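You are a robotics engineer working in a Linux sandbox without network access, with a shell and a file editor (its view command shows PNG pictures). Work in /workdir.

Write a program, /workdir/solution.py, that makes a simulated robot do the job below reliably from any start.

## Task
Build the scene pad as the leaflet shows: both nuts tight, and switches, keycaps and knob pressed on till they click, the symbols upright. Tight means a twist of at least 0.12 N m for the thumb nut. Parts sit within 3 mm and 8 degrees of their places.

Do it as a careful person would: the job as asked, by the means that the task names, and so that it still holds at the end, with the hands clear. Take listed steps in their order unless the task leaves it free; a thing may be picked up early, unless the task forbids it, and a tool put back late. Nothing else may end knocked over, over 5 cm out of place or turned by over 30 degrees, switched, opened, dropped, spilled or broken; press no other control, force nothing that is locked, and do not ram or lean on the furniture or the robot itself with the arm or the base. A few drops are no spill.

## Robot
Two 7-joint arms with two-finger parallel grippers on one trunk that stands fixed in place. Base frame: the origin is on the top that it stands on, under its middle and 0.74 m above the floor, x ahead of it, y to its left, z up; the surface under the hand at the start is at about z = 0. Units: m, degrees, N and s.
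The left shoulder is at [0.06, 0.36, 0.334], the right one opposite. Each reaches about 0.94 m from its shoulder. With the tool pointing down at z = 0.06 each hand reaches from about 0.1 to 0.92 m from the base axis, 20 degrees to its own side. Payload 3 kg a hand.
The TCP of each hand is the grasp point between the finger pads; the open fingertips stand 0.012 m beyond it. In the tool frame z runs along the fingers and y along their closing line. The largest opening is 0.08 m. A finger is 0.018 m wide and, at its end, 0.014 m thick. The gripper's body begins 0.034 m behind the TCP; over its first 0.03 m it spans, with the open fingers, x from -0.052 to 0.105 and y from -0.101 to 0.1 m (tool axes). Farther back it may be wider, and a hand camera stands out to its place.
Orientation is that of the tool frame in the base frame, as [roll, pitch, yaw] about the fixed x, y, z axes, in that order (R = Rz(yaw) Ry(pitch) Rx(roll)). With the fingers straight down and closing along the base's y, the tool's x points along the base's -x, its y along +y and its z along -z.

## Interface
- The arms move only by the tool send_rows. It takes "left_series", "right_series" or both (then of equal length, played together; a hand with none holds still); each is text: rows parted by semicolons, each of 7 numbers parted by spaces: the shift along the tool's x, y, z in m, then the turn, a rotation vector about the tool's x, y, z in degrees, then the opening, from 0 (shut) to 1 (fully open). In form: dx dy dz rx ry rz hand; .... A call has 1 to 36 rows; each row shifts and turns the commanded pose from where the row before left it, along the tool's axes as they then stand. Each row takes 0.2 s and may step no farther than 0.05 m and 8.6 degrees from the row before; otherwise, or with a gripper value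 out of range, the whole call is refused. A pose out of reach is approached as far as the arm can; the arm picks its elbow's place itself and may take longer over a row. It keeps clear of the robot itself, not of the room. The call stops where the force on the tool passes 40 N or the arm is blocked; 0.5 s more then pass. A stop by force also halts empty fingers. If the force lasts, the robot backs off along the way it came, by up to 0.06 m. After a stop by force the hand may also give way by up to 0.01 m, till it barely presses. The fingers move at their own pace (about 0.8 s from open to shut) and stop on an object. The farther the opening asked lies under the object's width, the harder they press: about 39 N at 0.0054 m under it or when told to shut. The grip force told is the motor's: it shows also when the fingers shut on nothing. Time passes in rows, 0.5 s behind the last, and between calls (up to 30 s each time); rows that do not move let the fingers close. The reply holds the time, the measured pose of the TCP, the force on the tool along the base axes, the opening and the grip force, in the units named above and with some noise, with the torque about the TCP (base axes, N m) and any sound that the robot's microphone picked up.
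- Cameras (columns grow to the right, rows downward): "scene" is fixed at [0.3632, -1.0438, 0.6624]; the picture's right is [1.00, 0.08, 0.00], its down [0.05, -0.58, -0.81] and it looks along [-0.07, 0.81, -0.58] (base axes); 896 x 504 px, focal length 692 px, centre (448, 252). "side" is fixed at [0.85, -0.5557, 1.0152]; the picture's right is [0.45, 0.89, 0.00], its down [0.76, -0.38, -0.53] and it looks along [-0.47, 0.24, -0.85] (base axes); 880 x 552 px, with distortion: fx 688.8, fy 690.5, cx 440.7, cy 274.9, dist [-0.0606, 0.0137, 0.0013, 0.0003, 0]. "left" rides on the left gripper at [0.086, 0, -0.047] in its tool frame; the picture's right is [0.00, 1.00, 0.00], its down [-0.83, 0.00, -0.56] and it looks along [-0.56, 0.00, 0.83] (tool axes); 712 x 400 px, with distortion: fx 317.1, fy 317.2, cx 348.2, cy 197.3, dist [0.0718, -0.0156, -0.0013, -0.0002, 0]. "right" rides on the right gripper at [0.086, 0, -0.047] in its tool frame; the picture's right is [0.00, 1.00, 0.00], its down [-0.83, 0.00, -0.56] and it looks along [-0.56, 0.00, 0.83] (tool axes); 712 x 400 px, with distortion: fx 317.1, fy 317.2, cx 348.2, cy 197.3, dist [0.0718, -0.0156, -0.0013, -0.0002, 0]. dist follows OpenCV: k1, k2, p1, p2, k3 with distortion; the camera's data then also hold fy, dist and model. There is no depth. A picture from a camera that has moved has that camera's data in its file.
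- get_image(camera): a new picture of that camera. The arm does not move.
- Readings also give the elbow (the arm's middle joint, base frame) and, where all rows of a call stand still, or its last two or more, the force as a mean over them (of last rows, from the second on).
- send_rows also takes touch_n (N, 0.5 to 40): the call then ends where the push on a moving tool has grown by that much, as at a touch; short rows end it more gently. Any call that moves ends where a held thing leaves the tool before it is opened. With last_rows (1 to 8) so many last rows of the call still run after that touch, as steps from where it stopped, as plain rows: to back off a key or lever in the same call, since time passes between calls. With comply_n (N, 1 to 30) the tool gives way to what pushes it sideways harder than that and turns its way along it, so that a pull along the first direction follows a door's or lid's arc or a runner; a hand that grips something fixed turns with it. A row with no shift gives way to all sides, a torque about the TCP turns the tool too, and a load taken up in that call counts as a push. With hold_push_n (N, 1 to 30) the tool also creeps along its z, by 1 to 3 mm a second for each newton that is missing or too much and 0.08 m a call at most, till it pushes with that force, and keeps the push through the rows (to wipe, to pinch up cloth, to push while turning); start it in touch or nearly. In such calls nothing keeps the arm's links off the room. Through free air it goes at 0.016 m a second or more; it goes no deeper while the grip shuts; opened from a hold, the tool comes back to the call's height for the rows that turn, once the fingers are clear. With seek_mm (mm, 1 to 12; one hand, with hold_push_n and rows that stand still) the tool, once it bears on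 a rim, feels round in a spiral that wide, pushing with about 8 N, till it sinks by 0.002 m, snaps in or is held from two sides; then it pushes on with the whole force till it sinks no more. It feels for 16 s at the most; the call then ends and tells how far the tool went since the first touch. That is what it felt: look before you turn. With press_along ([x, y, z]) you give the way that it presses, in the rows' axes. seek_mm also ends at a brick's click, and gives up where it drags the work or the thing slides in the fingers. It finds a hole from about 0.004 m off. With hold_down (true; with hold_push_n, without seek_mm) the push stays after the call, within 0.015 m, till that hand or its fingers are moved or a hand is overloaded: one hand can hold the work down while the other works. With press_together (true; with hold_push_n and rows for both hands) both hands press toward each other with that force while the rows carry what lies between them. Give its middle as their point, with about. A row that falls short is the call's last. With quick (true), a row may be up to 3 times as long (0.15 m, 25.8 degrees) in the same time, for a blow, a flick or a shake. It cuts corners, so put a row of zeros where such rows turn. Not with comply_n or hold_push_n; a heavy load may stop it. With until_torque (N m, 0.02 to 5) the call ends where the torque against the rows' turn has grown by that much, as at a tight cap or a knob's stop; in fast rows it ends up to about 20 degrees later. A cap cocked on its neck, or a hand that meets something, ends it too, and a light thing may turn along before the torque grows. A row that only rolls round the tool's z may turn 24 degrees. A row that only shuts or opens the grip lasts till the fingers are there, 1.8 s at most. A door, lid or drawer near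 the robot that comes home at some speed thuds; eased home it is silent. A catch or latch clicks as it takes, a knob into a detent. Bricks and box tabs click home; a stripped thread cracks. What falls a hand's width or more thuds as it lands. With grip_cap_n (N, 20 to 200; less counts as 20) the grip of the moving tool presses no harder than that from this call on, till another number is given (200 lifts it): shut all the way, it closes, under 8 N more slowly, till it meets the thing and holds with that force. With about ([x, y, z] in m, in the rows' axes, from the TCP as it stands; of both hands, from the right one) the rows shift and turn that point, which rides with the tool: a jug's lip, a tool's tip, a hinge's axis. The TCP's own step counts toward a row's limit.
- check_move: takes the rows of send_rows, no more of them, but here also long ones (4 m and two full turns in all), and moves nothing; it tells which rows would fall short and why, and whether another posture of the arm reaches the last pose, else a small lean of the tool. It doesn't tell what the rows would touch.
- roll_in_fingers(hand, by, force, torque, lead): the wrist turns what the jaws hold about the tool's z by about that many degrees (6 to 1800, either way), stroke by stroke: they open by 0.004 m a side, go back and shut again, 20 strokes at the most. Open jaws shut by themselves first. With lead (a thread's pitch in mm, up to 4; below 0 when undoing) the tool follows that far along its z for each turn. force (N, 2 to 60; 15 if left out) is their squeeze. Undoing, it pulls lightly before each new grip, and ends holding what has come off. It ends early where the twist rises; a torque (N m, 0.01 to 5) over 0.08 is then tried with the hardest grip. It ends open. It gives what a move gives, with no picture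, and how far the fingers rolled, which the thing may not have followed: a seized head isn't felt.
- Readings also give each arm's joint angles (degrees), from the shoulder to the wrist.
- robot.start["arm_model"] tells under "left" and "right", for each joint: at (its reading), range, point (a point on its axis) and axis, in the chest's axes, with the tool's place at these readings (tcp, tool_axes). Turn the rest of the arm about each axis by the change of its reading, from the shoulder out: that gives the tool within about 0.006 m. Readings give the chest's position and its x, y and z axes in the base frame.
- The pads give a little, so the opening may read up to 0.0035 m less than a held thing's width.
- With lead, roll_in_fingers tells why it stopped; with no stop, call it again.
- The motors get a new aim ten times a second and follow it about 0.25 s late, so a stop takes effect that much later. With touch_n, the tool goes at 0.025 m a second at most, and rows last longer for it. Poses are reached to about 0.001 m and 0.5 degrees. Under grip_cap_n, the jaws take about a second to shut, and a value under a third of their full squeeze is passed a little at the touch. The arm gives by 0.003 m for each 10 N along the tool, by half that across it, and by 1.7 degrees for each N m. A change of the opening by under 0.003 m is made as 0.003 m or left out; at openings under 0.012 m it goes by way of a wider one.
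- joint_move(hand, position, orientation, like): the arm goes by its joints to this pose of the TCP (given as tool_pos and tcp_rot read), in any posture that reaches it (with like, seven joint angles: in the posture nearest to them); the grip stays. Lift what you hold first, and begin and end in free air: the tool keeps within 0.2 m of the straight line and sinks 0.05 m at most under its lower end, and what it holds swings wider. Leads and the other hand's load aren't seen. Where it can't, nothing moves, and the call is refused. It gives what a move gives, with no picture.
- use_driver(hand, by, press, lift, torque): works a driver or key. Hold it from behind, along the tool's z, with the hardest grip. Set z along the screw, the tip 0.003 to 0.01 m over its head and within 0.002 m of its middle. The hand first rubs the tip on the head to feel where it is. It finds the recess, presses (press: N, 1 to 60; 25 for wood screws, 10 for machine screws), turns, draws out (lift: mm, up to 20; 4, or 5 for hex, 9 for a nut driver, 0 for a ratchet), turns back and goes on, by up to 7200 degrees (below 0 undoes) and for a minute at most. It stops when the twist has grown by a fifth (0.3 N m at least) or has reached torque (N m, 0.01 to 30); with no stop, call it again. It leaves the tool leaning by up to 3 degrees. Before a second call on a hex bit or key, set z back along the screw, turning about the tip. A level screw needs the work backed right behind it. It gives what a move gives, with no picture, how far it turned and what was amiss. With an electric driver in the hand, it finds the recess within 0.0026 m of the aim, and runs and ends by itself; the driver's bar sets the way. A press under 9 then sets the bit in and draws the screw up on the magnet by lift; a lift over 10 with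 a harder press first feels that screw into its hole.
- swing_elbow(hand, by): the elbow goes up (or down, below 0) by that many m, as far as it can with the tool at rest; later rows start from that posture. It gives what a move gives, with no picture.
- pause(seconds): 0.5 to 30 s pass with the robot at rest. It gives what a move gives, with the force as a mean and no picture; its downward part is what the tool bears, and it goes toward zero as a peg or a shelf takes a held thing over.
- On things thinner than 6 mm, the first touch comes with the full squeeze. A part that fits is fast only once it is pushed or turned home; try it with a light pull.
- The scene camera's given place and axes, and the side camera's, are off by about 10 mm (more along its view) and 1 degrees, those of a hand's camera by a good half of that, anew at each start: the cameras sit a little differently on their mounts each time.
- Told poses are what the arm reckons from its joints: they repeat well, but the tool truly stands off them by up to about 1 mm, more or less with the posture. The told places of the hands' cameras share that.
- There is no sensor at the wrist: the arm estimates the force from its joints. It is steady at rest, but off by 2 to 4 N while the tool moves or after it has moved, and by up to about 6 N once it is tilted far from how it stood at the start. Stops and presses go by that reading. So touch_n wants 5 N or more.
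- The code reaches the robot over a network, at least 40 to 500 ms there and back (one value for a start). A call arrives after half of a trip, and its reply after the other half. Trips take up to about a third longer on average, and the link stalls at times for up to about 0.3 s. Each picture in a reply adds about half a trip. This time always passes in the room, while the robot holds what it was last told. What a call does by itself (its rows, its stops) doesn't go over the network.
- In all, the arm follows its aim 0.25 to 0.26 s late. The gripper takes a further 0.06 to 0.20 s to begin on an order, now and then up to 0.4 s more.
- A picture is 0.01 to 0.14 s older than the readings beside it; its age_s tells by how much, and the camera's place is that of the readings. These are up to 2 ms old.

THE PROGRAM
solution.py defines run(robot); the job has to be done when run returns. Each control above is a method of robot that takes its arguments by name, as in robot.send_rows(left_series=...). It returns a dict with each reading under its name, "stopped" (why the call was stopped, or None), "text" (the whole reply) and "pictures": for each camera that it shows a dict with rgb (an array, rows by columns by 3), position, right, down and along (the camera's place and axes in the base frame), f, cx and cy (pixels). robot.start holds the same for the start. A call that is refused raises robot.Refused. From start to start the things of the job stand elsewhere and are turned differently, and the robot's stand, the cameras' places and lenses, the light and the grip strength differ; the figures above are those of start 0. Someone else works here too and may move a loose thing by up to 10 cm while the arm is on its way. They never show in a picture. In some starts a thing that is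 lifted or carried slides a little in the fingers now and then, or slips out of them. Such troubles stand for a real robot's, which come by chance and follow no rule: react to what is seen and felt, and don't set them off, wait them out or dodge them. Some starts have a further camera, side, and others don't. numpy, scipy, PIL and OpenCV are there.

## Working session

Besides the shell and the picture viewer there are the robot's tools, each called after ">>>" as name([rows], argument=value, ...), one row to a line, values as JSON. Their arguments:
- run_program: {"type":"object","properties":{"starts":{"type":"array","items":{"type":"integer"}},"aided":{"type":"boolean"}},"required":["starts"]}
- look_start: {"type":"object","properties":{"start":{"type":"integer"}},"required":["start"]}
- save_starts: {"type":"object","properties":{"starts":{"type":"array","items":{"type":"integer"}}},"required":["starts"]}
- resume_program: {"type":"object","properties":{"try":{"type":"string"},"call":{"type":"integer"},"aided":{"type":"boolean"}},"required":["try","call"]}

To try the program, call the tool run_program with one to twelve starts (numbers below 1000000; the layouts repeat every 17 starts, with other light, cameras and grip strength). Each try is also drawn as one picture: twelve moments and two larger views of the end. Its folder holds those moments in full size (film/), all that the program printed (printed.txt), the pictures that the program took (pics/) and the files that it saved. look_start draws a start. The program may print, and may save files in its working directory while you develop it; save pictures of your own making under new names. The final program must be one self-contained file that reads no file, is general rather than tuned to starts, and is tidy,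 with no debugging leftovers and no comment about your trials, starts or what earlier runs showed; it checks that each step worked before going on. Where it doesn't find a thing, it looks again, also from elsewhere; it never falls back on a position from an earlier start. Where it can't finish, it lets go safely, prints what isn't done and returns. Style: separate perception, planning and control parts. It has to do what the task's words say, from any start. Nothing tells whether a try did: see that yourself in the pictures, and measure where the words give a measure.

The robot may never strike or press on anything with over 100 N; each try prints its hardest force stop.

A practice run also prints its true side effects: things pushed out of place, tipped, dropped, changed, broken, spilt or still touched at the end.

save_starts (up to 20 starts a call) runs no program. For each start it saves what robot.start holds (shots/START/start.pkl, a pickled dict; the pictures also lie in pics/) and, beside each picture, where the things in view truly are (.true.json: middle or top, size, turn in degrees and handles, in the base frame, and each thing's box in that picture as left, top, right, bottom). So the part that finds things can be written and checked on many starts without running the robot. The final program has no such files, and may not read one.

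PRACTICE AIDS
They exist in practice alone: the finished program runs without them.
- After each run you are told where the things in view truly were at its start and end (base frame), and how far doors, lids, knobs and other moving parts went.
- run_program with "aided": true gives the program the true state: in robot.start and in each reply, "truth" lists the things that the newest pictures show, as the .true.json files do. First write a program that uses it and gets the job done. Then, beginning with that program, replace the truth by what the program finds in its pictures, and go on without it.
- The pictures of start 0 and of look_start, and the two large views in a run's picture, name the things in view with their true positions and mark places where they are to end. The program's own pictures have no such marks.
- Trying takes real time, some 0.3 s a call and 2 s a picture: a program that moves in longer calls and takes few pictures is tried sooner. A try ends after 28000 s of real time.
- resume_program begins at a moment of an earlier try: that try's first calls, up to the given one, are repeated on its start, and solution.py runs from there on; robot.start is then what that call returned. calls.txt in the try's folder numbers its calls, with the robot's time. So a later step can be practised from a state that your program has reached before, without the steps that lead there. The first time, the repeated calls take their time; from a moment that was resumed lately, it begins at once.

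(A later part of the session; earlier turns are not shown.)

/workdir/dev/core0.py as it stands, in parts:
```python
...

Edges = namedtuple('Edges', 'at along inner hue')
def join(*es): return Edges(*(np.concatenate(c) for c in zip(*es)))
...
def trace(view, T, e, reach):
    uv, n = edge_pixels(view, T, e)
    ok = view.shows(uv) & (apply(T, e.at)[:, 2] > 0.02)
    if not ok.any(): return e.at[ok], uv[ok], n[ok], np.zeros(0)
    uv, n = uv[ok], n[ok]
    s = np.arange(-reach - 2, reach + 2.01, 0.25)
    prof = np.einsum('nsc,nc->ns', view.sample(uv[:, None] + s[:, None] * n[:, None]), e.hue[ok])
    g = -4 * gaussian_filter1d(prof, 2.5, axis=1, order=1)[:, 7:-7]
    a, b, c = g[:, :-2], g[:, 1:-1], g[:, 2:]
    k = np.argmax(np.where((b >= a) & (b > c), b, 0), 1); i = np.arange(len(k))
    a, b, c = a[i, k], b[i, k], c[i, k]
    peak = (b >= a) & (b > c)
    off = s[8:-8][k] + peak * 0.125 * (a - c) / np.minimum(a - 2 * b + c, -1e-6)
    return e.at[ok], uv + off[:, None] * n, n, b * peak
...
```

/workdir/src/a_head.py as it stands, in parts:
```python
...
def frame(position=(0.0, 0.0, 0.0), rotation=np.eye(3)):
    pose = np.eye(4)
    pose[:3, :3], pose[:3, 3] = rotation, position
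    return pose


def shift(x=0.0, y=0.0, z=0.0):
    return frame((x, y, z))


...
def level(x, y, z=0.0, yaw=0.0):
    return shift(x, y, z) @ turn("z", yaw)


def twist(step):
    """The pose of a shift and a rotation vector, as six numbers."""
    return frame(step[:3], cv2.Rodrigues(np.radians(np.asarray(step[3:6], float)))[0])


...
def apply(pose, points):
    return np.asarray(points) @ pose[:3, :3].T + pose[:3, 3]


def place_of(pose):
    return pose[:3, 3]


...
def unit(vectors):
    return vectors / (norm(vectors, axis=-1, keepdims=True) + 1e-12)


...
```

View /workdir/start0/pics/000_scene.png

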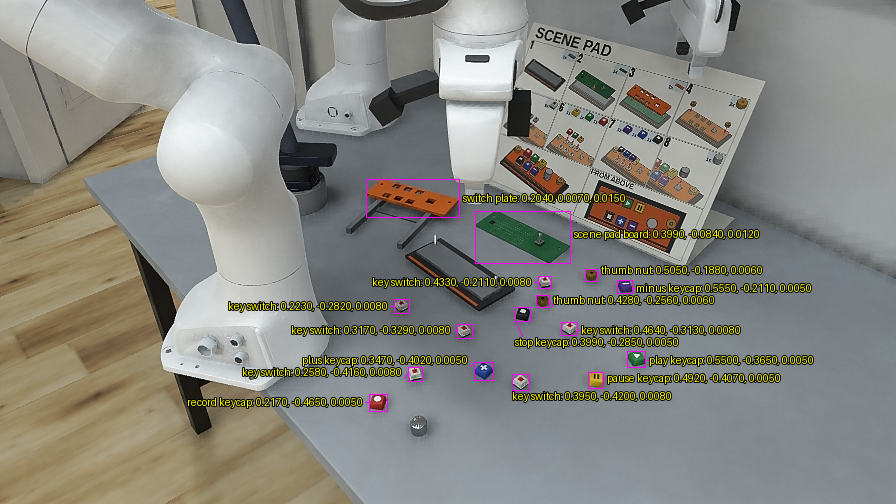

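View /workdir/runs/006_start9/film.png

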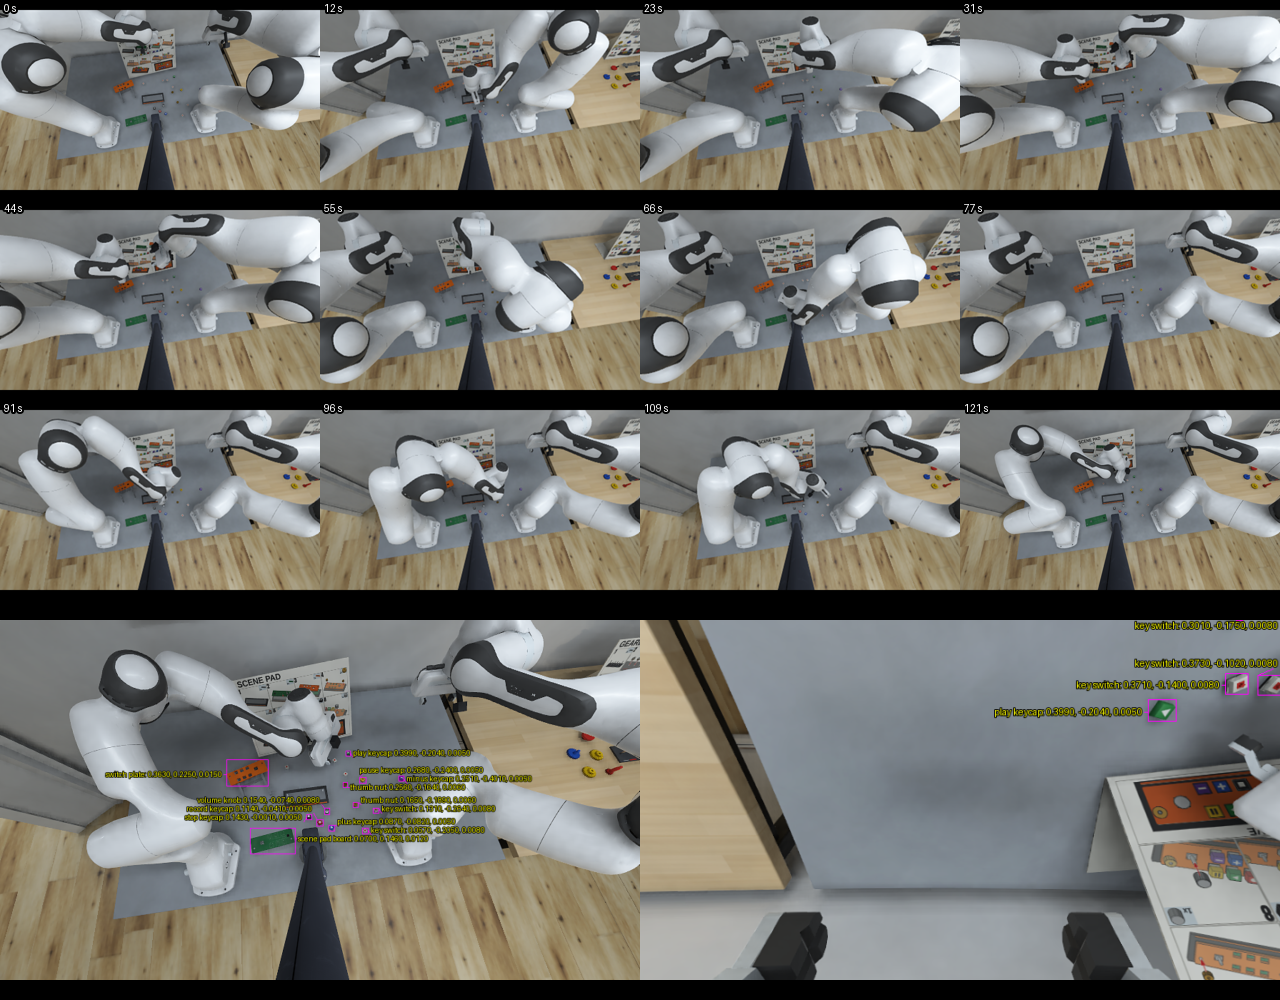

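```bash
cd /workdir; cat runs/006_start9/printed.txt | tail -30; ls runs/006_start9 runs/006_start9/pics | head -60; cat shots/9/pics/000_scene.true.json | head -c 2500; python -c "
import pickle
s=pickle.load(open('shots/9/start.pkl','rb'))
print(s.keys()); print(s['text'][:3000]); print(s['arm_model']['left'])"
```

```text
go right [ 0.2021 -0.0356  0.2202] err mm [0.6 1.  0.4] deg [ 0.11 -0.27 -0.18] [-21.7, -59.0, 71.5, 149.3, 66.9, 97.1, -162.2] t 53.1
go right [ 0.2862 -0.0505  0.2742] err mm [-0.4 -0.7  0.1] deg [-0.4   0.13  0.23] [-45.8, -42.6, 75.3, 133.6, 53.9, 107.3, -166.9] t 54.5
go right [0.2228 0.078  0.2661] err mm [-0.2  0.3  0.8] deg [ 0.3  -0.07  0.  ] [-20.9, -62.7, 71.7, 146.6, 94.0, 89.4, -112.6] t 57.2
go right [ 0.145  -0.0688  0.0727] err mm [ 0.6 -0.4  0.2] deg [ 0.2  -0.17 -0.1 ] [-4.7, -36.3, 100.2, 164.8, 79.6, 36.3, -129.2] t 60.5
go right [ 0.1794 -0.0785  0.0807] err mm [-0.6  0.9 -0.8] deg [-0.26  0.03  0.09] [-25.6, -25.0, 95.2, 161.4, 70.0, 49.1, -163.9] t 62.2
go right [0.134  0.0042 0.0697] err mm [ 0.6 -0.3  0.1] deg [-0.1   0.33  0.2 ] [-62.5, -9.9, 146.6, 159.5, 22.2, 13.4, -87.0] t 65.7
go right [ 0.1684 -0.0055  0.0777] err mm [0.  0.4 0.5] deg [ 0.33 -0.27 -0.19] [-72.1, -9.7, 143.5, 153.7, 54.0, 33.7, -148.1] t 67.4
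go right [ 0.105  -0.0358  0.0697] err mm [-0.4 -0.4 -0.6] deg [ 0.2   0.33 -0.1 ] [-35.6, -7.6, 127.1, 166.6, 32.3, 10.4, -90.2] t 69.0
go right [ 0.1394 -0.0455  0.0777] err mm [ 0.2 -0.2  0.8] deg [-0.04 -0.77 -0.09] [-59.7, -3.6, 133.7, 161.9, 55.2, 29.7, -148.0] t 70.7
go right [ 0.33 -0.1   0.2 ] err mm [-1.1  0.   0.3] deg [0.3 0.1 0.3] [-99.5, 21.5, 140.4, 158.8, -21.7, 40.0, -29.8] t 73.8
go right [ 0.38 -0.45  0.3 ] err mm [-0.3 -0.2  0. ] deg [-0.  -0.   0.2] [-142.9, 55.9, 131.5, 155.7, -40.4, 73.3, 18.5] t 77.1
go left [0.3  0.05 0.2 ] err mm [ 0.6 -0.8 -0.8] deg [-0.5  0.1  0. ] [12.0, -17.7, 42.7, 155.2, 18.3, 39.9, 39.0] t 79.8
go left [0.2158 0.     0.1037] err mm [ 0.3 -0.2  0. ] deg [ 0.2  -0.47 -0.1 ] [9.2, 5.4, 54.4, 157.5, -13.7, 19.6, 76.5] t 81.4
go left [0.2191 0.0071 0.1037] err mm [ 0.2  0.5 -0.2] deg [0.3  0.13 0.5 ] [-4.0, 6.7, 65.7, 158.0, -16.7, 20.2, 26.8] t 83.6
go left [0.2266 0.0091 0.1037] err mm [-0.3 -0.4 -0.4] deg [ 0.    0.03 -0.4 ] [-13.0, 11.1, 71.5, 156.8, -29.0, 22.4, -14.3] t 85.9
go left [0.233  0.0046 0.1037] err mm [0.1 0.6 0.1] deg [-0.1   0.13  0.3 ] [-19.6, 20.3, 74.9, 154.1, -46.1, 28.1, -53.5] t 88.2
go left [ 0.225  -0.0314  0.0895] err mm [0.6 0.1 0. ] deg [ 0.48  0.03 -0.18] [17.4, 27.2, 51.1, 133.3, -33.9, 59.0, 5.3] t 90.9
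go left [0.225  0.0667 0.1114] err mm [-0.2  0.1 -0.1] deg [-0.33  0.03  0.19] [18.7, -5.3, 53.5, 164.4, 98.4, 10.1, -114.1] t 93.9
go left [ 0.256  -0.18    0.0624] err mm [ 0.2 -0.8  0.1] deg [ 0.2   0.23 -0.  ] [72.6, 30.2, -2.4, 120.7, 2.5, 29.5, -21.6] t 96.3
go left [ 0.256  -0.2044  0.0398] err mm [0.1 0.  0.7] deg [-0.04 -0.17  0.09] [78.8, 46.5, -6.9, 91.6, -2.7, 67.1, -15.6] t 98.0
go left [ 0.2487 -0.1513  0.0662] err mm [-0.6 -0.4  0.5] deg [-0.09 -0.07 -0.18] [83.1, 28.3, -10.1, 140.8, 7.7, -13.9, 7.4] t 100.5
go left [ 0.2633 -0.1513  0.0662] err mm [ 0.8  0.3 -0.4] deg [ 0.01  0.23 -0.18] [8.8, 44.0, 47.6, 132.2, -40.0, 9.7, -35.5] t 103.0
go left [ 0.268  -0.256   0.0614] err mm [-0.7  0.1 -1.1] deg [ 0.3   0.03 -0.  ] [44.1, 44.9, 29.6, 101.8, -31.2, 41.9, 0.3] t 104.8
go left [ 0.268  -0.2804  0.0388] err mm [ 0.5 -0.3  0.9] deg [-0.26 -0.27 -0.09] [59.6, 64.4, 24.1, 62.0, -28.2, 84.1, -4.4] t 106.5
go left [ 0.2607 -0.2273  0.0652] err mm [-1.3  0.2  0. ] deg [ 0.23 -0.07  0.27] [72.3, 34.8, -7.7, 120.7, -55.1, -1.9, 62.1] t 109.1
go left [ 0.2753 -0.2273  0.0652] err mm [1.  0.2 0.7] deg [-0.19  0.33 -0.18] [12.1, 56.2, 51.7, 115.9, -51.0, 20.9, -27.2] t 111.6
go left [ 0.371  -0.156   0.0644] err mm [-0.4 -0.2 -0.8] deg [ 0.4  -0.27  0.1 ] [17.5, 44.1, 42.3, 112.2, -44.2, 41.5, -3.3] t 113.6
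go left [ 0.371  -0.1804  0.0418] err mm [ 0.9  0.3 -0.3] deg [ 0.39  0.23 -0.18] [37.0, 56.8, 34.8, 83.0, -40.1, 78.3, -5.6] t 115.3
go left [ 0.3637 -0.1273  0.0682] err mm [-0.6 -0.1  0. ] deg [-0.38 -0.37  0.45] [38.4, 32.5, 9.6, 122.3, -93.1, -1.0, 78.3] t 118.0
go left [ 0.3783 -0.1273  0.0682] err mm [-0.7  0.4 -0.5] deg [ 0.2  -0.27  0.  ] [-11.4, 60.5, 59.4, 121.8, -54.5, 28.0, -40.0] t 120.4
runs/006_start9:
calls.txt
film
film.png
log.pkl
pics
printed.txt
solution.py

runs/006_start9/pics:
000_left.json
000_left.png
000_right.json
000_right.png
000_scene.json
000_scene.png
005_right.json
005_right.png
007_right.json
007_right.png
010_right.json
010_right.png
012_right.json
012_right.png
015_right.json
015_right.png
017_right.json
017_right.png
022_right.json
022_right.png
025_right.json
025_right.png
027_right.json
027_right.png
029_right.json
029_right.png
032_right.json
032_right.png
035_right.json
035_right.png
038_right.json
038_right.png
043_right.json
043_right.png
045_right.json
045_right.png
048_right.json
048_right.png
050_right.json
050_right.png
053_right.json
053_right.png
055_right.json
055_right.png
058_right.json
058_right.png
060_right.json
060_right.png
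062_right.json
062_right.png
{"time_s": 0.0, "things": [{"name": "scene pad board", "centre": [0.07, 0.146, 0.012], "size": [0.16, 0.058, 0.026], "yaw": 97.0, "tilt": 4, "foot_top_z": [-0.003, 0.027], "box": [350, 291, 413, 327]}, {"name": "switch plate", "centre": [0.363, 0.225, 0.015], "size": [0.16, 0.058, 0.005], "yaw": -72.0, "tilt": 0, "foot_top_z": [0.012, 0.017], "box": [317, 195, 375, 232]}, {"name": "thumb nut", "centre": [0.256, -0.164, 0.006], "size": [0.018, 0.018, 0.011], "yaw": -44.0, "tilt": 0, "foot_top_z": [0.0, 0.011], "box": [480, 227, 486, 234]}, {"name": "thumb nut", "centre": [0.165, -0.189, 0.006], "size": [0.018, 0.018, 0.011], "yaw": -163.0, "tilt": 0, "foot_top_z": [0.0, 0.011], "box": [494, 255, 501, 262]}, {"name": "key switch", "centre": [0.057, -0.205, 0.008], "size": [0.016, 0.016, 0.015], "yaw": -146.0, "tilt": 0, "foot_top_z": [0.0, 0.015], "box": [507, 291, 515, 299]}, {"name": "key switch", "centre": [0.371, -0.14, 0.008], "size": [0.016, 0.016, 0.015], "yaw": 27.0, "tilt": 0, "foot_top_z": [0.0, 0.015]}, {"name": "key switch", "centre": [0.131, -0.264, 0.008], "size": [0.016, 0.016, 0.015], "yaw": -165.0, "tilt": 0, "foot_top_z": [0.0, 0.015], "box": [522, 263, 530, 270]}, {"name": "key switch", "centre": [0.373, -0.102, 0.008], "size": [0.016, 0.016, 0.015], "yaw": -18.0, "tilt": 0, "foot_top_z": [0.0, 0.015]}, {"name": "record keycap", "centre": [0.114, -0.041, 0.005], "size": [0.018, 0.018, 0.01], "yaw": -157.0, "tilt": 0, "foot_top_z": [0.0, 0.01], "box": [443, 279, 452, 288]}, {"name": "play keycap", "centre": [0.399, -0.204, 0.005], "size": [0.018, 0.018, 0.01], "yaw": -105.0, "tilt": 0, "foot_top_z": [0.0, 0.01], "box": [484, 183, 490, 190]}, {"name": "pause keycap", "centre": [0.268, -0.24, 0.005], "size": [0.018, 0.018, 0.01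], "yaw": -145.0, "tilt": 0, "foot_top_z": [0.0, 0.01], "box": [503, 220, 512, 228]}, {"name": "stop keycap", "centre": [0.143, -0.001, 0.005], "size": [0.018, 0.018, 0.01], "yaw": 0.0, "tilt": 0, "foot_top_z": [0.0, 0.01], "box": [429, 272, 436, 279]}, {"name": "plus keycap", "centre": [0.087, -0.082, 0.005], "size": [0.018, 0.018, 0.01], "yaw": 142.0, "tilt": 0, "foot_top_z": [0.0, 0.01], "box": [460, 287, 468, 295]}, {"name": "volume knob", "centre": [0.154, -0.074, 0.008], "size": [0.02, 0.02, 0.016], "yaw": 25.0, "tilt": 0, "foot_top_z": [0.0, 0.016], "box": [454, 263, 461, 272]}, {"name": "leaflet", "centre": [0.557, -0.018, 0.133], "size": [0.42, 0.193, 0.265], "yaw": -83.0, "tilt": 0, "foot_top_z": [0.0, 0.265],dict_keys(['stopped', 'text', 'time_s', 'left_tool_pos', 'left_tcp_rot', 'left_force', 'left_moment', 'left_finger_gap', 'left_finger_force', 'left_joint angles', 'left_elbow', 'right_tool_pos', 'right_tcp_rot', 'right_force', 'right_moment', 'right_finger_gap', 'right_finger_force', 'right_joint angles', 'right_elbow', 'chest position', 'chest axes', 'head pan, tilt', 'pictures', 'arm_model'])
time_s: 0.0
left_tool_pos: [0.4848, 0.0198, 0.275]
left_tcp_rot: [-180.0, 0.0, 180.0]
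left_force: [0.0, 0.0, 0.0]
left_moment: [0.0, 0.0, 0.0]
left_finger_gap: 0.08
left_finger_force: 0.0
left_joint angles: [34.8, 3.0, 3.9, 123.7, -0.3, 53.3, 38.9]
left_elbow: [0.1379, 0.299, 0.645]
right_tool_pos: [0.4197, -0.4324, 0.3194]
right_tcp_rot: [180.0, 0.0, -179.9]
right_force: [0.0, 0.0, 0.0]
right_moment: [0.0, 0.0, 0.0]
right_finger_gap: 0.08
right_finger_force: 0.1
right_joint angles: [-12.2, -31.5, 0.8, 151.5, 0.5, 60.1, -11.8]
right_elbow: [-0.0329, -0.339, 0.6459]
chest position: [0.0001, -0.0001, 0.3339]
chest axes: [[1.0, 0.0004, 0.0], [-0.0004, 1.0, 0.0], [0.0, 0.0, 1.0]]
head pan, tilt: [-7.7, 70.0]
{'at': [34.8, 3.03, 3.94, 123.66, -0.27, 53.31, 38.91], 'range': [[-164.0, 164.0], [-99.0, 99.0], [-164.0, 164.0], [6.0, 174.0], [-164.0, 164.0], [-33.0, 179.0], [-209.0, 119.0]], 'point': [[0.06, 0.36, 0.0], [0.06, 0.36, 0.0], [0.0737, 0.3505, 0.3156], [0.138, 0.2989, 0.3112], [0.4163, 0.0749, 0.148], [0.4163, 0.0749, 0.148], [0.4848, 0.0197, 0.0411]], 'axis': [[0.0, 0.0, -1.0], [0.5707, 0.8212, 0.0], [-0.0434, 0.0301, -0.9986], [0.6257, 0.7801, -0.0036], [-0.6242, 0.5035, 0.5973], [0.6279, 0.7783, 0.0001], [-0.0002, 0.0001, 1.0]], 'slides': [False, False, False, False, False, False, False], 'tcp': [0.4848, 0.0196, -0.0589], 'tool_axes': [[-1.0, -0.0003, -0.0002], [-0.0003, 1.0, -0.0001], [0.0002, -0.0001, -1.0]]}
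```

```bash
cd /workdir; cat > dev/truth.py <<'E'
import json,glob,numpy as np
def truth(s):
    out=[]
    for f in sorted(glob.glob(f'/workdir/shots/{s}/pics/*.true.json')):
        for t in json.load(open(f))['things']:
            if not any(o['name']==t['name'] and np.allclose(o['centre'],t['centre'],atol=0.003) for o in out): out.append(t)
    return out
if __name__=='__main__':
    for s in range(17):
        T=truth(s)
        print(s,' | '.join('%s %.3f %.3f z%.0f %d t%d'%(t['name'].split()[-1],*t['centre'][:2],t['centre'][2]*1e3,t['yaw'],t['tilt']) for t in T if t['name'] in('scene pad base','scene pad board','switch plate','leaflet','parts rest')), len(T))
E
python dev/truth.py; python - <<'E'
import sys; sys.path.insert(0,'/workdir/dev')
from truth import truth
for s in (0,2,3):
    print(s,[(t['name'],t['centre'][:2],t['yaw']) for t in truth(s)])
E
```

```text
0 board 0.399 -0.084 z12 -39 t4 | plate 0.204 0.007 z15 -23 t0 16
1 board 0.281 0.378 z12 52 t4 | plate 0.500 0.301 z15 -134 t0 | leaflet 0.583 0.047 z133 -143 t0 16
2 board 0.162 0.097 z12 126 t4 | plate 0.396 0.053 z15 -97 t0 16
3 board 0.197 0.060 z12 -17 t4 | plate 0.345 0.140 z15 -101 t0 16
4 board 0.292 0.008 z22 -99 t0 | plate 0.382 -0.007 z15 -99 t0 16
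5 board 0.117 -0.095 z12 -90 t4 | plate 0.296 0.035 z15 -91 t0 16
6 board 0.130 -0.166 z12 -98 t4 | plate 0.322 0.006 z15 -92 t0 16
7 board 0.155 0.129 z12 -154 t4 | plate 0.394 0.084 z15 -85 t0 16
8 board 0.202 0.273 z12 -151 t4 | plate 0.500 0.325 z15 -102 t0 16
9 board 0.070 0.146 z12 97 t4 | plate 0.363 0.225 z15 -72 t0 | leaflet 0.557 -0.018 z133 -83 t0 | rest 0.319 0.211 z6 -72 t0 16
10 board 0.194 0.253 z16 168 t12 | plate 0.323 0.208 z15 -116 t0 16
11 board 0.078 -0.175 z12 69 t4 | plate 0.210 0.054 z15 -30 t0 16
12 board 0.066 0.212 z12 -153 t4 | plate 0.286 0.228 z15 -88 t0 16
13 board 0.110 -0.182 z12 -2 t4 | plate 0.422 -0.027 z15 -78 t0 16
14 board 0.184 0.051 z22 -121 t0 | plate 0.310 0.058 z15 -85 t0 16
15 board 0.316 0.431 z17 -166 t5 | plate 0.458 0.341 z15 -166 t0 16
16 board 0.350 -0.050 z12 -91 t4 | plate 0.230 -0.019 z15 -109 t0 16
0 [('scene pad board', [0.399, -0.084], -39.0), ('switch plate', [0.204, 0.007], -23.0), ('thumb nut', [0.428, -0.256], 136.0), ('thumb nut', [0.505, -0.188], 92.0), ('key switch', [0.317, -0.329], -54.0), ('key switch', [0.395, -0.42], 49.0), ('key switch', [0.464, -0.313], 138.0), ('key switch', [0.433, -0.211], -68.0), ('key switch', [0.258, -0.416], 111.0), ('key switch', [0.223, -0.282], 42.0), ('record keycap', [0.217, -0.465], -7.0), ('play keycap', [0.55, -0.365], 21.0), ('pause keycap', [0.492, -0.407], -6.0), ('stop keycap', [0.399, -0.285], 77.0), ('plus keycap', [0.347, -0.402], 143.0), ('minus keycap', [0.555, -0.211], 10.0)]
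2 [('scene pad board', [0.162, 0.097], 126.0), ('switch plate', [0.396, 0.053], -97.0), ('thumb nut', [0.361, -0.128], 57.0), ('thumb nut', [0.152, -0.181], 160.0), ('key switch', [0.055, -0.121], 6.0), ('key switch', [0.21, -0.261], -79.0), ('key switch', [0.423, -0.143], -106.0), ('key switch', [0.195, -0.162], -18.0), ('key switch', [0.266, -0.37], -110.0), ('key switch', [0.204, -0.198], -80.0), ('record keycap', [0.153, -0.262], 172.0), ('play keycap', [0.324, -0.429], 5.0), ('pause keycap', [0.101, -0.117], -40.0), ('stop keycap', [0.409, -0.196], -161.0), ('plus keycap', [0.225, -0.484], -136.0), ('minus keycap', [0.333, -0.319], 127.0)]
3 [('scene pad board', [0.197, 0.06], -17.0), ('switch plate', [0.345, 0.14], -101.0), ('thumb nut', [0.247, -0.239], 48.0), ('thumb nut', [0.075, -0.045], -155.0), ('key switch', [0.317, -0.126], 77.0), ('key switch', [0.312, -0.197], -67.0), ('key switch', [0.404, -0.082], 78.0), ('key switch', [0.185, -0.381], -132.0), ('key switch', [0.113, -0.141], -113.0), ('key switch', [0.047, -0.145], 69.0), ('record keycap', [0.245, -0.475], -40.0), ('play keycap', [0.307, -0.019], 54.0), ('pause keycap', [0.092, -0.19], 51.0), ('stop keycap', [0.358, -0.013], -138.0), ('plus keycap', [0.373, -0.213], 123.0), ('minus keycap', [0.33, -0.33], 24.0)]
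```

```bash
cd /workdir; cat > src/b_sight.py <<'E'


# ======================================================================================================
# Perception: pictures, and models of edges that are fitted to them
# ======================================================================================================

class View:
    """One picture with its lens, the told pose of its camera and the correction of that pose."""

    def __init__(self, picture, fix=np.eye(4), tool=None):
        self.rgb = picture["rgb"].astype(np.float32)
        axes = np.column_stack([picture["right"], picture["down"], picture["along"]])
        self.told = frame(picture["position"], Rotation.from_matrix(axes).as_matrix())
        self.fix, self.tool = fix, tool
        self.lens = np.array([[picture["f"], 0, picture["cx"]], [0, picture.get("fy", picture["f"]), picture["cy"]],
                              [0, 0, 1]], float)
        self.distortion = np.array(picture.get("dist", np.zeros(5)), float)
        self.hidden = np.zeros(self.rgb.shape[:2], np.uint8)

    @property
    def camera(self):
        return self.told @ self.fix

    def pixels(self, points):
        """Pixels of points given in the camera's frame."""
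        x, y = np.moveaxis(points[..., :2] / np.maximum(points[..., 2:], MM), -1, 0)
        k1, k2, p1, p2, k3 = self.distortion
        r2 = np.minimum(x * x + y * y, 2.5)
        gain = 1 + r2 * (k1 + r2 * (k2 + r2 * k3))
        bent = np.stack([x * gain + 2 * p1 * x * y + p2 * (r2 + 2 * x * x),
                         y * gain + p1 * (r2 + 2 * y * y) + 2 * p2 * x * y], -1)
        return bent * np.diag(self.lens)[:2] + self.lens[:2, 2]

    def project(self, points):
        return self.pixels(apply(inv(self.camera), points))

    def sample(self, pixels, image=None):
        pixels = pixels.astype(np.float32)
        return cv2.remap(self.rgb if image is None else image, pixels[..., 0], pixels[..., 1], cv2.INTER_LINEAR,
                         borderMode=cv2.BORDER_REPLICATE)

    def shows(self, pixels, margin=4):
        size = np.array(self.hidden.shape[::-1])
        inside = ((pixels > margin) & (pixels < size - 1 - margin)).all(-1)
        u, v = np.moveaxis(np.clip(pixels, 0, size - 1).astype(int), -1, 0)
        return inside & (self.hidden[v, u] == 0)

    def hide(self, corners, margin=3):
        """Marks what a convex body, given in the base frame, covers."""
        hull = cv2.convexHull(np.round(np.clip(self.project(corners), -5000, 5000)).astype(np.int32))
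        cv2.fillConvexPoly(self.hidden, hull, 1)
        cv2.polylines(self.hidden, [hull], True, 1, 2 * margin)


# Points on edges, the edges' directions, points on their inner side, and the colour direction in which the
# inner side exceeds the outer.
Edges = namedtuple("Edges", "at along inner hue")

LIGHT = np.ones(3) / 3
DARK = -LIGHT
RED, GREEN, BLUE = np.array([1, -0.5, -0.5]), np.array([-1, 1, 0]), np.array([-1, 0, 1])
ORANGE, YELLOW = -BLUE, np.array([0.5, 0.5, -1])


def join(*sets):
    return Edges(*(np.concatenate(column) for column in zip(*sets)))


def pick(edges, which):
    return Edges(*(column[which] for column in edges))


def moved(pose, edges):
    return Edges(apply(pose, edges.at), edges.along @ pose[:3, :3].T, apply(pose, edges.inner), edges.hue)


def rectangle(length, width, x=0.0, y=0.0, z=0.0):
    """Corners, counterclockwise; the measures are in mm as in all shapes below."""
    return (np.array([[-1, -1, 0], [1, -1, 0], [1, 1, 0], [-1, 1, 0]]) * [length / 2, width / 2, 0] + [x, y, z]) * MM


def square(side, x=0.0, y=0.0, z=0.0):
    return rectangle(side, side, x, y, z)


def circle(diameter, x=0.0, y=0.0, z=0.0, count=20):
    angle = (np.arange(count) + 0.5) * 2 * np.pi / count
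    return (np.c_[np.cos(angle), np.sin(angle), 0 * angle] * diameter / 2 / np.cos(np.pi / count) + [x, y, z]) * MM


def strokes(starts, ends, inner, hue, spacing):
    counts = np.maximum(1, np.round(norm(ends - starts, axis=1) / (spacing * MM))).astype(int)
    k = np.repeat(np.arange(len(starts)), counts)
    share = (np.arange(len(k)) - (np.cumsum(counts) - counts)[k] + 0.5) / counts[k]
    return Edges(starts[k] + share[:, None] * (ends - starts)[k], unit(ends - starts)[k],
                 np.broadcast_to(inner, starts.shape)[k], np.tile(np.array(hue, float), (len(k), 1)))


def outline(corners, hue, spacing, eye=None, inset=0.0):
    """Sides of a level polygon with its inside to the left; with an eye, only those that hide their wall."""
    starts, ends = corners, np.roll(corners, -1, 0)
    along = unit(ends - starts)
    left = np.cross([0, 0, 1.0], along)
    keep = np.ones(len(starts), bool) if eye is None else ((eye - starts) * left).sum(1) > 0
    return strokes((starts + inset * MM * along)[keep], (ends - inset * MM * along)[keep],
                   ((starts + ends) / 2 + MM * left)[keep], hue, spacing)


def silhouette(low, top, hue, spacing, eye, foot=True):
    """Outline of the convex body between two level polygons, as the eye above it sees it."""
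    next_low, next_top = np.roll(low, -1, 0), np.roll(top, -1, 0)
    seen = (np.cross(next_low - low, top - low) * (eye - low)).sum(1) > 0
    flank = seen != np.roll(seen, 1)
    return strokes(np.concatenate([low[seen & foot], top[~seen], low[flank]]),
                   np.concatenate([next_low[seen & foot], next_top[~seen], top[flank]]),
                   (low.mean(0) + top.mean(0)) / 2, hue, spacing)


def in_picture(view, edges):
    """Those of the edges (in the camera's frame) that the view shows, with their pixels and outward normals."""
    pixels = view.pixels(edges.at)
    normals = unit((view.pixels(edges.at + 0.1 * MM * edges.along) - pixels)[:, ::-1] * [1, -1])
    normals *= np.sign(((pixels - view.pixels(edges.inner)) * normals).sum(1))[:, None]
    shown = view.shows(pixels) & (edges.at[:, 2] > 0.02)
    return shown, pixels[shown], normals[shown]


def trace(view, pixels, normals, hues, reach):
    """Offset and strength of the steepest colour step along each normal."""
    if not len(pixels):
        return np.zeros(0), np.zeros(0)
    offsets = np.arange(-reach - 2, reach + 2.01, 0.25)
    profile = np.einsum("nsc,nc->ns", view.sample(pixels[:, None] + offsets[:, None] * normals[:, None]), hues)
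    slope = -4 * gaussian_filter1d(profile, 2.5, axis=1, order=1)[:, 7:-7]
    before, here, after = slope[:, :-2], slope[:, 1:-1], slope[:, 2:]
    peaks = np.where((here >= before) & (here > after), here, 0)
    best = (np.arange(len(pixels)), peaks.argmax(1))
    fine = 0.125 * (before - after)[best] / np.minimum((before - 2 * here + after)[best], -1e-6)
    return offsets[8:-8][best[1]] + np.clip(fine, -0.125, 0.125), peaks[best]


Fit = namedtuple("Fit", "values support count")
FAINT = 3.0                                                 # grey levels a pixel: weaker steps are no edges


def adjust(shape, views, in_camera, spreads, reaches):
    """Finds the values for which in_camera(view, values) lays the shape on the edges in the views.

    The values start at zero and are expected within their spreads; the search narrows through the reaches
    (pixels). The support is the share of the visible edge points that lie on an edge in the end.
    """
    spreads = np.asarray(spreads, float)
    values = np.zeros(len(spreads))
    for reach in reaches:
        misses, slopes, count = [], [], 0
        for view in views:
            pose = in_camera(view, values * spreads)
            edges = shape(place_of(inv(pose)))
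            shown, pixels, normals = in_picture(view, moved(pose, edges))
            offsets, strengths = trace(view, pixels, normals, edges.hue[shown], reach)
            found, count = strengths > FAINT, count + len(pixels)
            nudged = [view.pixels(apply(in_camera(view, (values + 1e-4 * step) * spreads), edges.at[shown][found]))
                      for step in np.eye(len(values))]
            slopes.append(((nudged - pixels[found]) * normals[found]).sum(-1).T / 1e-4)
            misses.append(-offsets[found])
        misses, slopes = np.concatenate(misses), np.concatenate(slopes)
        step = np.zeros(len(values))
        for _ in range(8):
            weights = 4 / (1 + ((misses + slopes @ step) / (0.15 * reach + 0.05)) ** 2)
            step = -np.linalg.solve(slopes.T @ (slopes * weights[:, None]) + np.eye(len(values)),
                                    slopes.T @ (weights * misses) + values)
        values += step
    return Fit(values * spreads, (np.abs(misses + slopes @ step) < 0.6).sum() / max(count, 1), count)


Sighting = namedtuple("Sighting", "pose support count")
ON_TABLE = (3 * MM, 3 * MM, 0.7 * MM, 0.1, 0.1, 5)
ANYHOW = (3 * MM, 3 * MM, 3 * MM, 3, 3, 3)


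def settle(shape, views, guess, spreads=ON_TABLE, reaches=(5, 4, 3, 2, 1.5)):
    """The pose near the guess at which the shape fits the views."""
    fit = adjust(shape, views, lambda view, step: inv(view.camera) @ guess @ twist(step), spreads, reaches)
    return Sighting(guess @ twist(fit.values), fit.support, fit.count)
E
cat > dev/show.py <<'E'


def overlay(v, pose, shape, scale=4, pad=15, box=None):
    T = inv(v.camera) @ pose
    e = moved(T, shape(place_of(inv(T))))
    shown, uv, n = in_picture(v, e)
    h, w = v.rgb.shape[:2]
    if not len(uv): return v.rgb.astype(np.uint8)
    a = np.clip(uv.min(0) - pad, 0, [w - 2, h - 2]).astype(int); b = np.clip(uv.max(0) + pad, 2, [w, h]).astype(int)
    if box: a, b = np.array(box[:2]), np.array(box[2:])
    im = cv2.resize(v.rgb[a[1]:b[1], a[0]:b[0]], None, fx=scale, fy=scale, interpolation=cv2.INTER_CUBIC).clip(0, 255).astype(np.uint8)
    off, g = trace(v, uv, n, e.hue[shown], 1.5)
    for p, o, s in zip((uv - a + 0.5) * scale - 0.5, off, g):
        cv2.circle(im, tuple(np.round(p).astype(int)), 1, (0, 255, 255) if s > FAINT and abs(o) < 0.6 else (255, 0, 255), -1)
    return im


def contact_sheet(ims, name, cols=4):
    h = max(i.shape[0] for i in ims); w = max(i.shape[1] for i in ims)
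    W = np.zeros((h * ((len(ims) + cols - 1) // cols), w * cols, 3), np.uint8)
    for j, i in enumerate(ims): W[j // cols * h:j // cols * h + i.shape[0], j % cols * w:j % cols * w + i.shape[1]] = i
    cv2.imwrite(name, W[..., ::-1])


def rectified(v, T, x0, x1, y0, y1, res, step):
    X, Y = np.meshgrid(np.arange(x0, x1, res), np.arange(y1, y0, -res))
    im = v.sample(v.project(apply(T, np.stack([X, Y, 0 * X], -1)))).astype(np.uint8)
    if step:
        o = im.copy()
        for x in np.arange(np.ceil(x0 / step) * step, x1, step):
            u = int(round((x - x0) / res)); cv2.line(o, (u, 0), (u, im.shape[0]), (0, 255, 255), 1); cv2.putText(im, '%d' % round(x * 1e3), (u + 1, 10), 0, 0.33, (255, 255, 0))
        for y in np.arange(np.ceil(y0 / step) * step, y1, step):
            u = int(round((y1 - y) / res)); cv2.line(o, (0, u), (im.shape[1], u), (0, 255, 255), 1); cv2.putText(im, '%d' % round(y * 1e3), (1, u - 1), 0, 0.33, (255, 255, 0))
        im = cv2.addWeighted(im, 0.75, o, 0.25, 0)
    return im


def fmt(T):
    r = Rotation.from_matrix(T[:3, :3]).as_euler('xyz', degrees=True)
    return '[%.2f %.2f %.2f | %.2f %.2f %.2f]' % (*T[:3, 3] * 1e3, *r)
E
cat > dev/lib.py <<'E'
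"""exec's the source modules into one namespace for offline work"""
import glob, pickle, sys, time
for _f in sorted(glob.glob('/workdir/src/*.py')) + ['/workdir/dev/show.py']:
    exec(compile(open(_f).read(), _f, 'exec'))
np.set_printoptions(precision=3, suppress=True, linewidth=170)
E
cat > build.py <<'E'
import glob, sys
files = sorted(glob.glob('/workdir/src/*.py')) + ['/workdir/dev/' + a for a in sys.argv[1:]]
text = ''.join(open(f).read() for f in files)
compile(text, 'solution.py', 'exec')
open('/workdir/solution.py', 'w').write(text)
print(len(text.splitlines()), 'lines')
E
cd dev; python - <<'E'
from lib import *
log=pickle.load(open('../runs/006_start9/log.pkl','rb'))
log4=pickle.load(open('../runs/004_start4/log.pkl','rb')); D,_=pickle.load(open('cal4.pkl','rb'))
print([(i,l['tag']) for i,l in enumerate(log4)])
s=pickle.load(open('../shots/0/start.pkl','rb'))
v=View(s['pictures']['scene'])
def on_plane(self, uv, z):
    n = cv2.undistortPoints(np.asarray(uv, np.float64).reshape(-1, 1, 2), self.lens, self.distortion)[:, 0]
    d = np.c_[n, np.ones(len(n))] @ self.camera[:3, :3].T
    return self.camera[:3, 3] + d * ((z - self.camera[2, 3]) / d[:, 2:])
print(on_plane(v,[[435,244],[496,284],[460,275],[419,424],[378,400]],0.014))
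E
```

```text
[(0, 'board'), (1, 'board'), (2, 'board'), (3, 'board'), (4, 'board'), (5, 'board'), (6, 'board'), (7, 'board'), (8, 'board'), (9, 'board'), (10, 'plate'), (11, 'plate'), (12, 'plate'), (13, 'plate'), (14, 'plate'), (15, 'plate'), (16, 'plate'), (17, 'plate'), (18, 'plate'), (19, 'plate'), (20, 'base'), (21, 'base'), (22, 'base'), (23, 'base'), (24, 'base'), (25, 'base'), (26, 'base'), (27, 'base'), (28, 'base'), (29, 'base'), (30, 'base'), (31, 'base'), (32, 'switch'), (33, 'switch'), (34, 'switch'), (35, 'switch'), (36, 'switch'), (37, 'pause'), (38, 'pause'), (39, 'pause'), (40, 'pause'), (41, 'pause')]
[[ 0.266 -0.12   0.014]
 [ 0.368 -0.217  0.014]
 [ 0.313 -0.2    0.014]
 [ 0.284 -0.495  0.014]
 [ 0.229 -0.462  0.014]]
```

```bash
cd /workdir; cat > src/c_shapes.py <<'E'


# ------------------------------------------------------------------------------------------------------
# The things' edges as an eye sees them, in frames with the origin under each thing's middle
# ------------------------------------------------------------------------------------------------------

def stud_edges(eye):
    return join(*(silhouette(circle(5, x / MM, y / MM, 22, 8), circle(5, x / MM, y / MM, 33.5, 8), LIGHT, 3, eye, False)
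                  for x, y in STUDS))


def base_edges(eye):
    return join(outline(rectangle(175.3, 75.7, z=7.4), DARK, 4, eye, 4),
                outline(rectangle(155.7, 43.9, z=14), LIGHT, 4, eye, 1),
                outline(rectangle(160.1, 4.3, y=-34.4, z=8.7), ORANGE, 4))


def sheet_edges(thickness, hue, eye):
    edges = silhouette(rectangle(160, 58), rectangle(160, 58, z=thickness), hue, 4, eye)
    return pick(edges, (np.abs(edges.at[:, :2]) < np.array(SHEET) / 2 - 4 * MM).any(1))


def board_edges(eye):
    holes = [outline(circle(6, x / MM, y / MM, 1.6, 10)[::-1], GREEN, 3, eye) for x, y in STUDS]
    encoder = silhouette(square(12, 38, 0, 1.6), square(12, 38, 0, 8), -GREEN, 3, eye)
    return join(sheet_edges(1.6, GREEN, eye), encoder, *holes)


def plate_edges(eye):
    holes = [outline(square(14.1, x / MM, y / MM, 5)[::-1], ORANGE, 3, eye, 1.5) for x, y in KEYS.values()]
    holes += [outline(circle(5.5, x / MM, y / MM, 5, 10)[::-1], ORANGE, 3, eye) for x, y in STUDS]
    return join(sheet_edges(5, ORANGE, eye), outline(square(15.2, 38, 0, 5)[::-1], ORANGE, 3, eye, 1.5), *holes)
E
cd dev; python - <<'E'
from lib import *
log4=pickle.load(open('../runs/004_start4/log.pkl','rb')); D,_=pickle.load(open('cal4.pkl','rb'))
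W=[View(l['pic'],D) for l in log4]
t=time.time()
s=settle(board_edges,W[:6],level(0.292,0.008,0.012,-99),ANYHOW,(10,8,5,3,2,1.5)); print(fmt(s.pose),s[1:],time.time()-t)
p=settle(plate_edges,W[10:16],level(0.382,-0.007,0.012,-99),ANYHOW,(10,8,5,3,2,1.5)); print(fmt(p.pose),p[1:])
contact_sheet([overlay(W[0],s.pose,board_edges,2),overlay(W[2],s.pose,board_edges,2),overlay(W[10],p.pose,plate_edges,2),rectified(W[0],s.pose@shift(z=1.6*MM),-0.085,0.085,-0.035,0.035,0.00018,0.01)],'../tmp/a.png',2)
E
```

```text
[292.29 8.02 11.59 | -0.19 -0.07 -99.18] (np.float64(0.8433889602053916), 779) 0.0559077262878418
[383.05 -6.56 12.08 | 0.05 0.00 -99.13] (np.float64(0.9460020768431984), 963)
```

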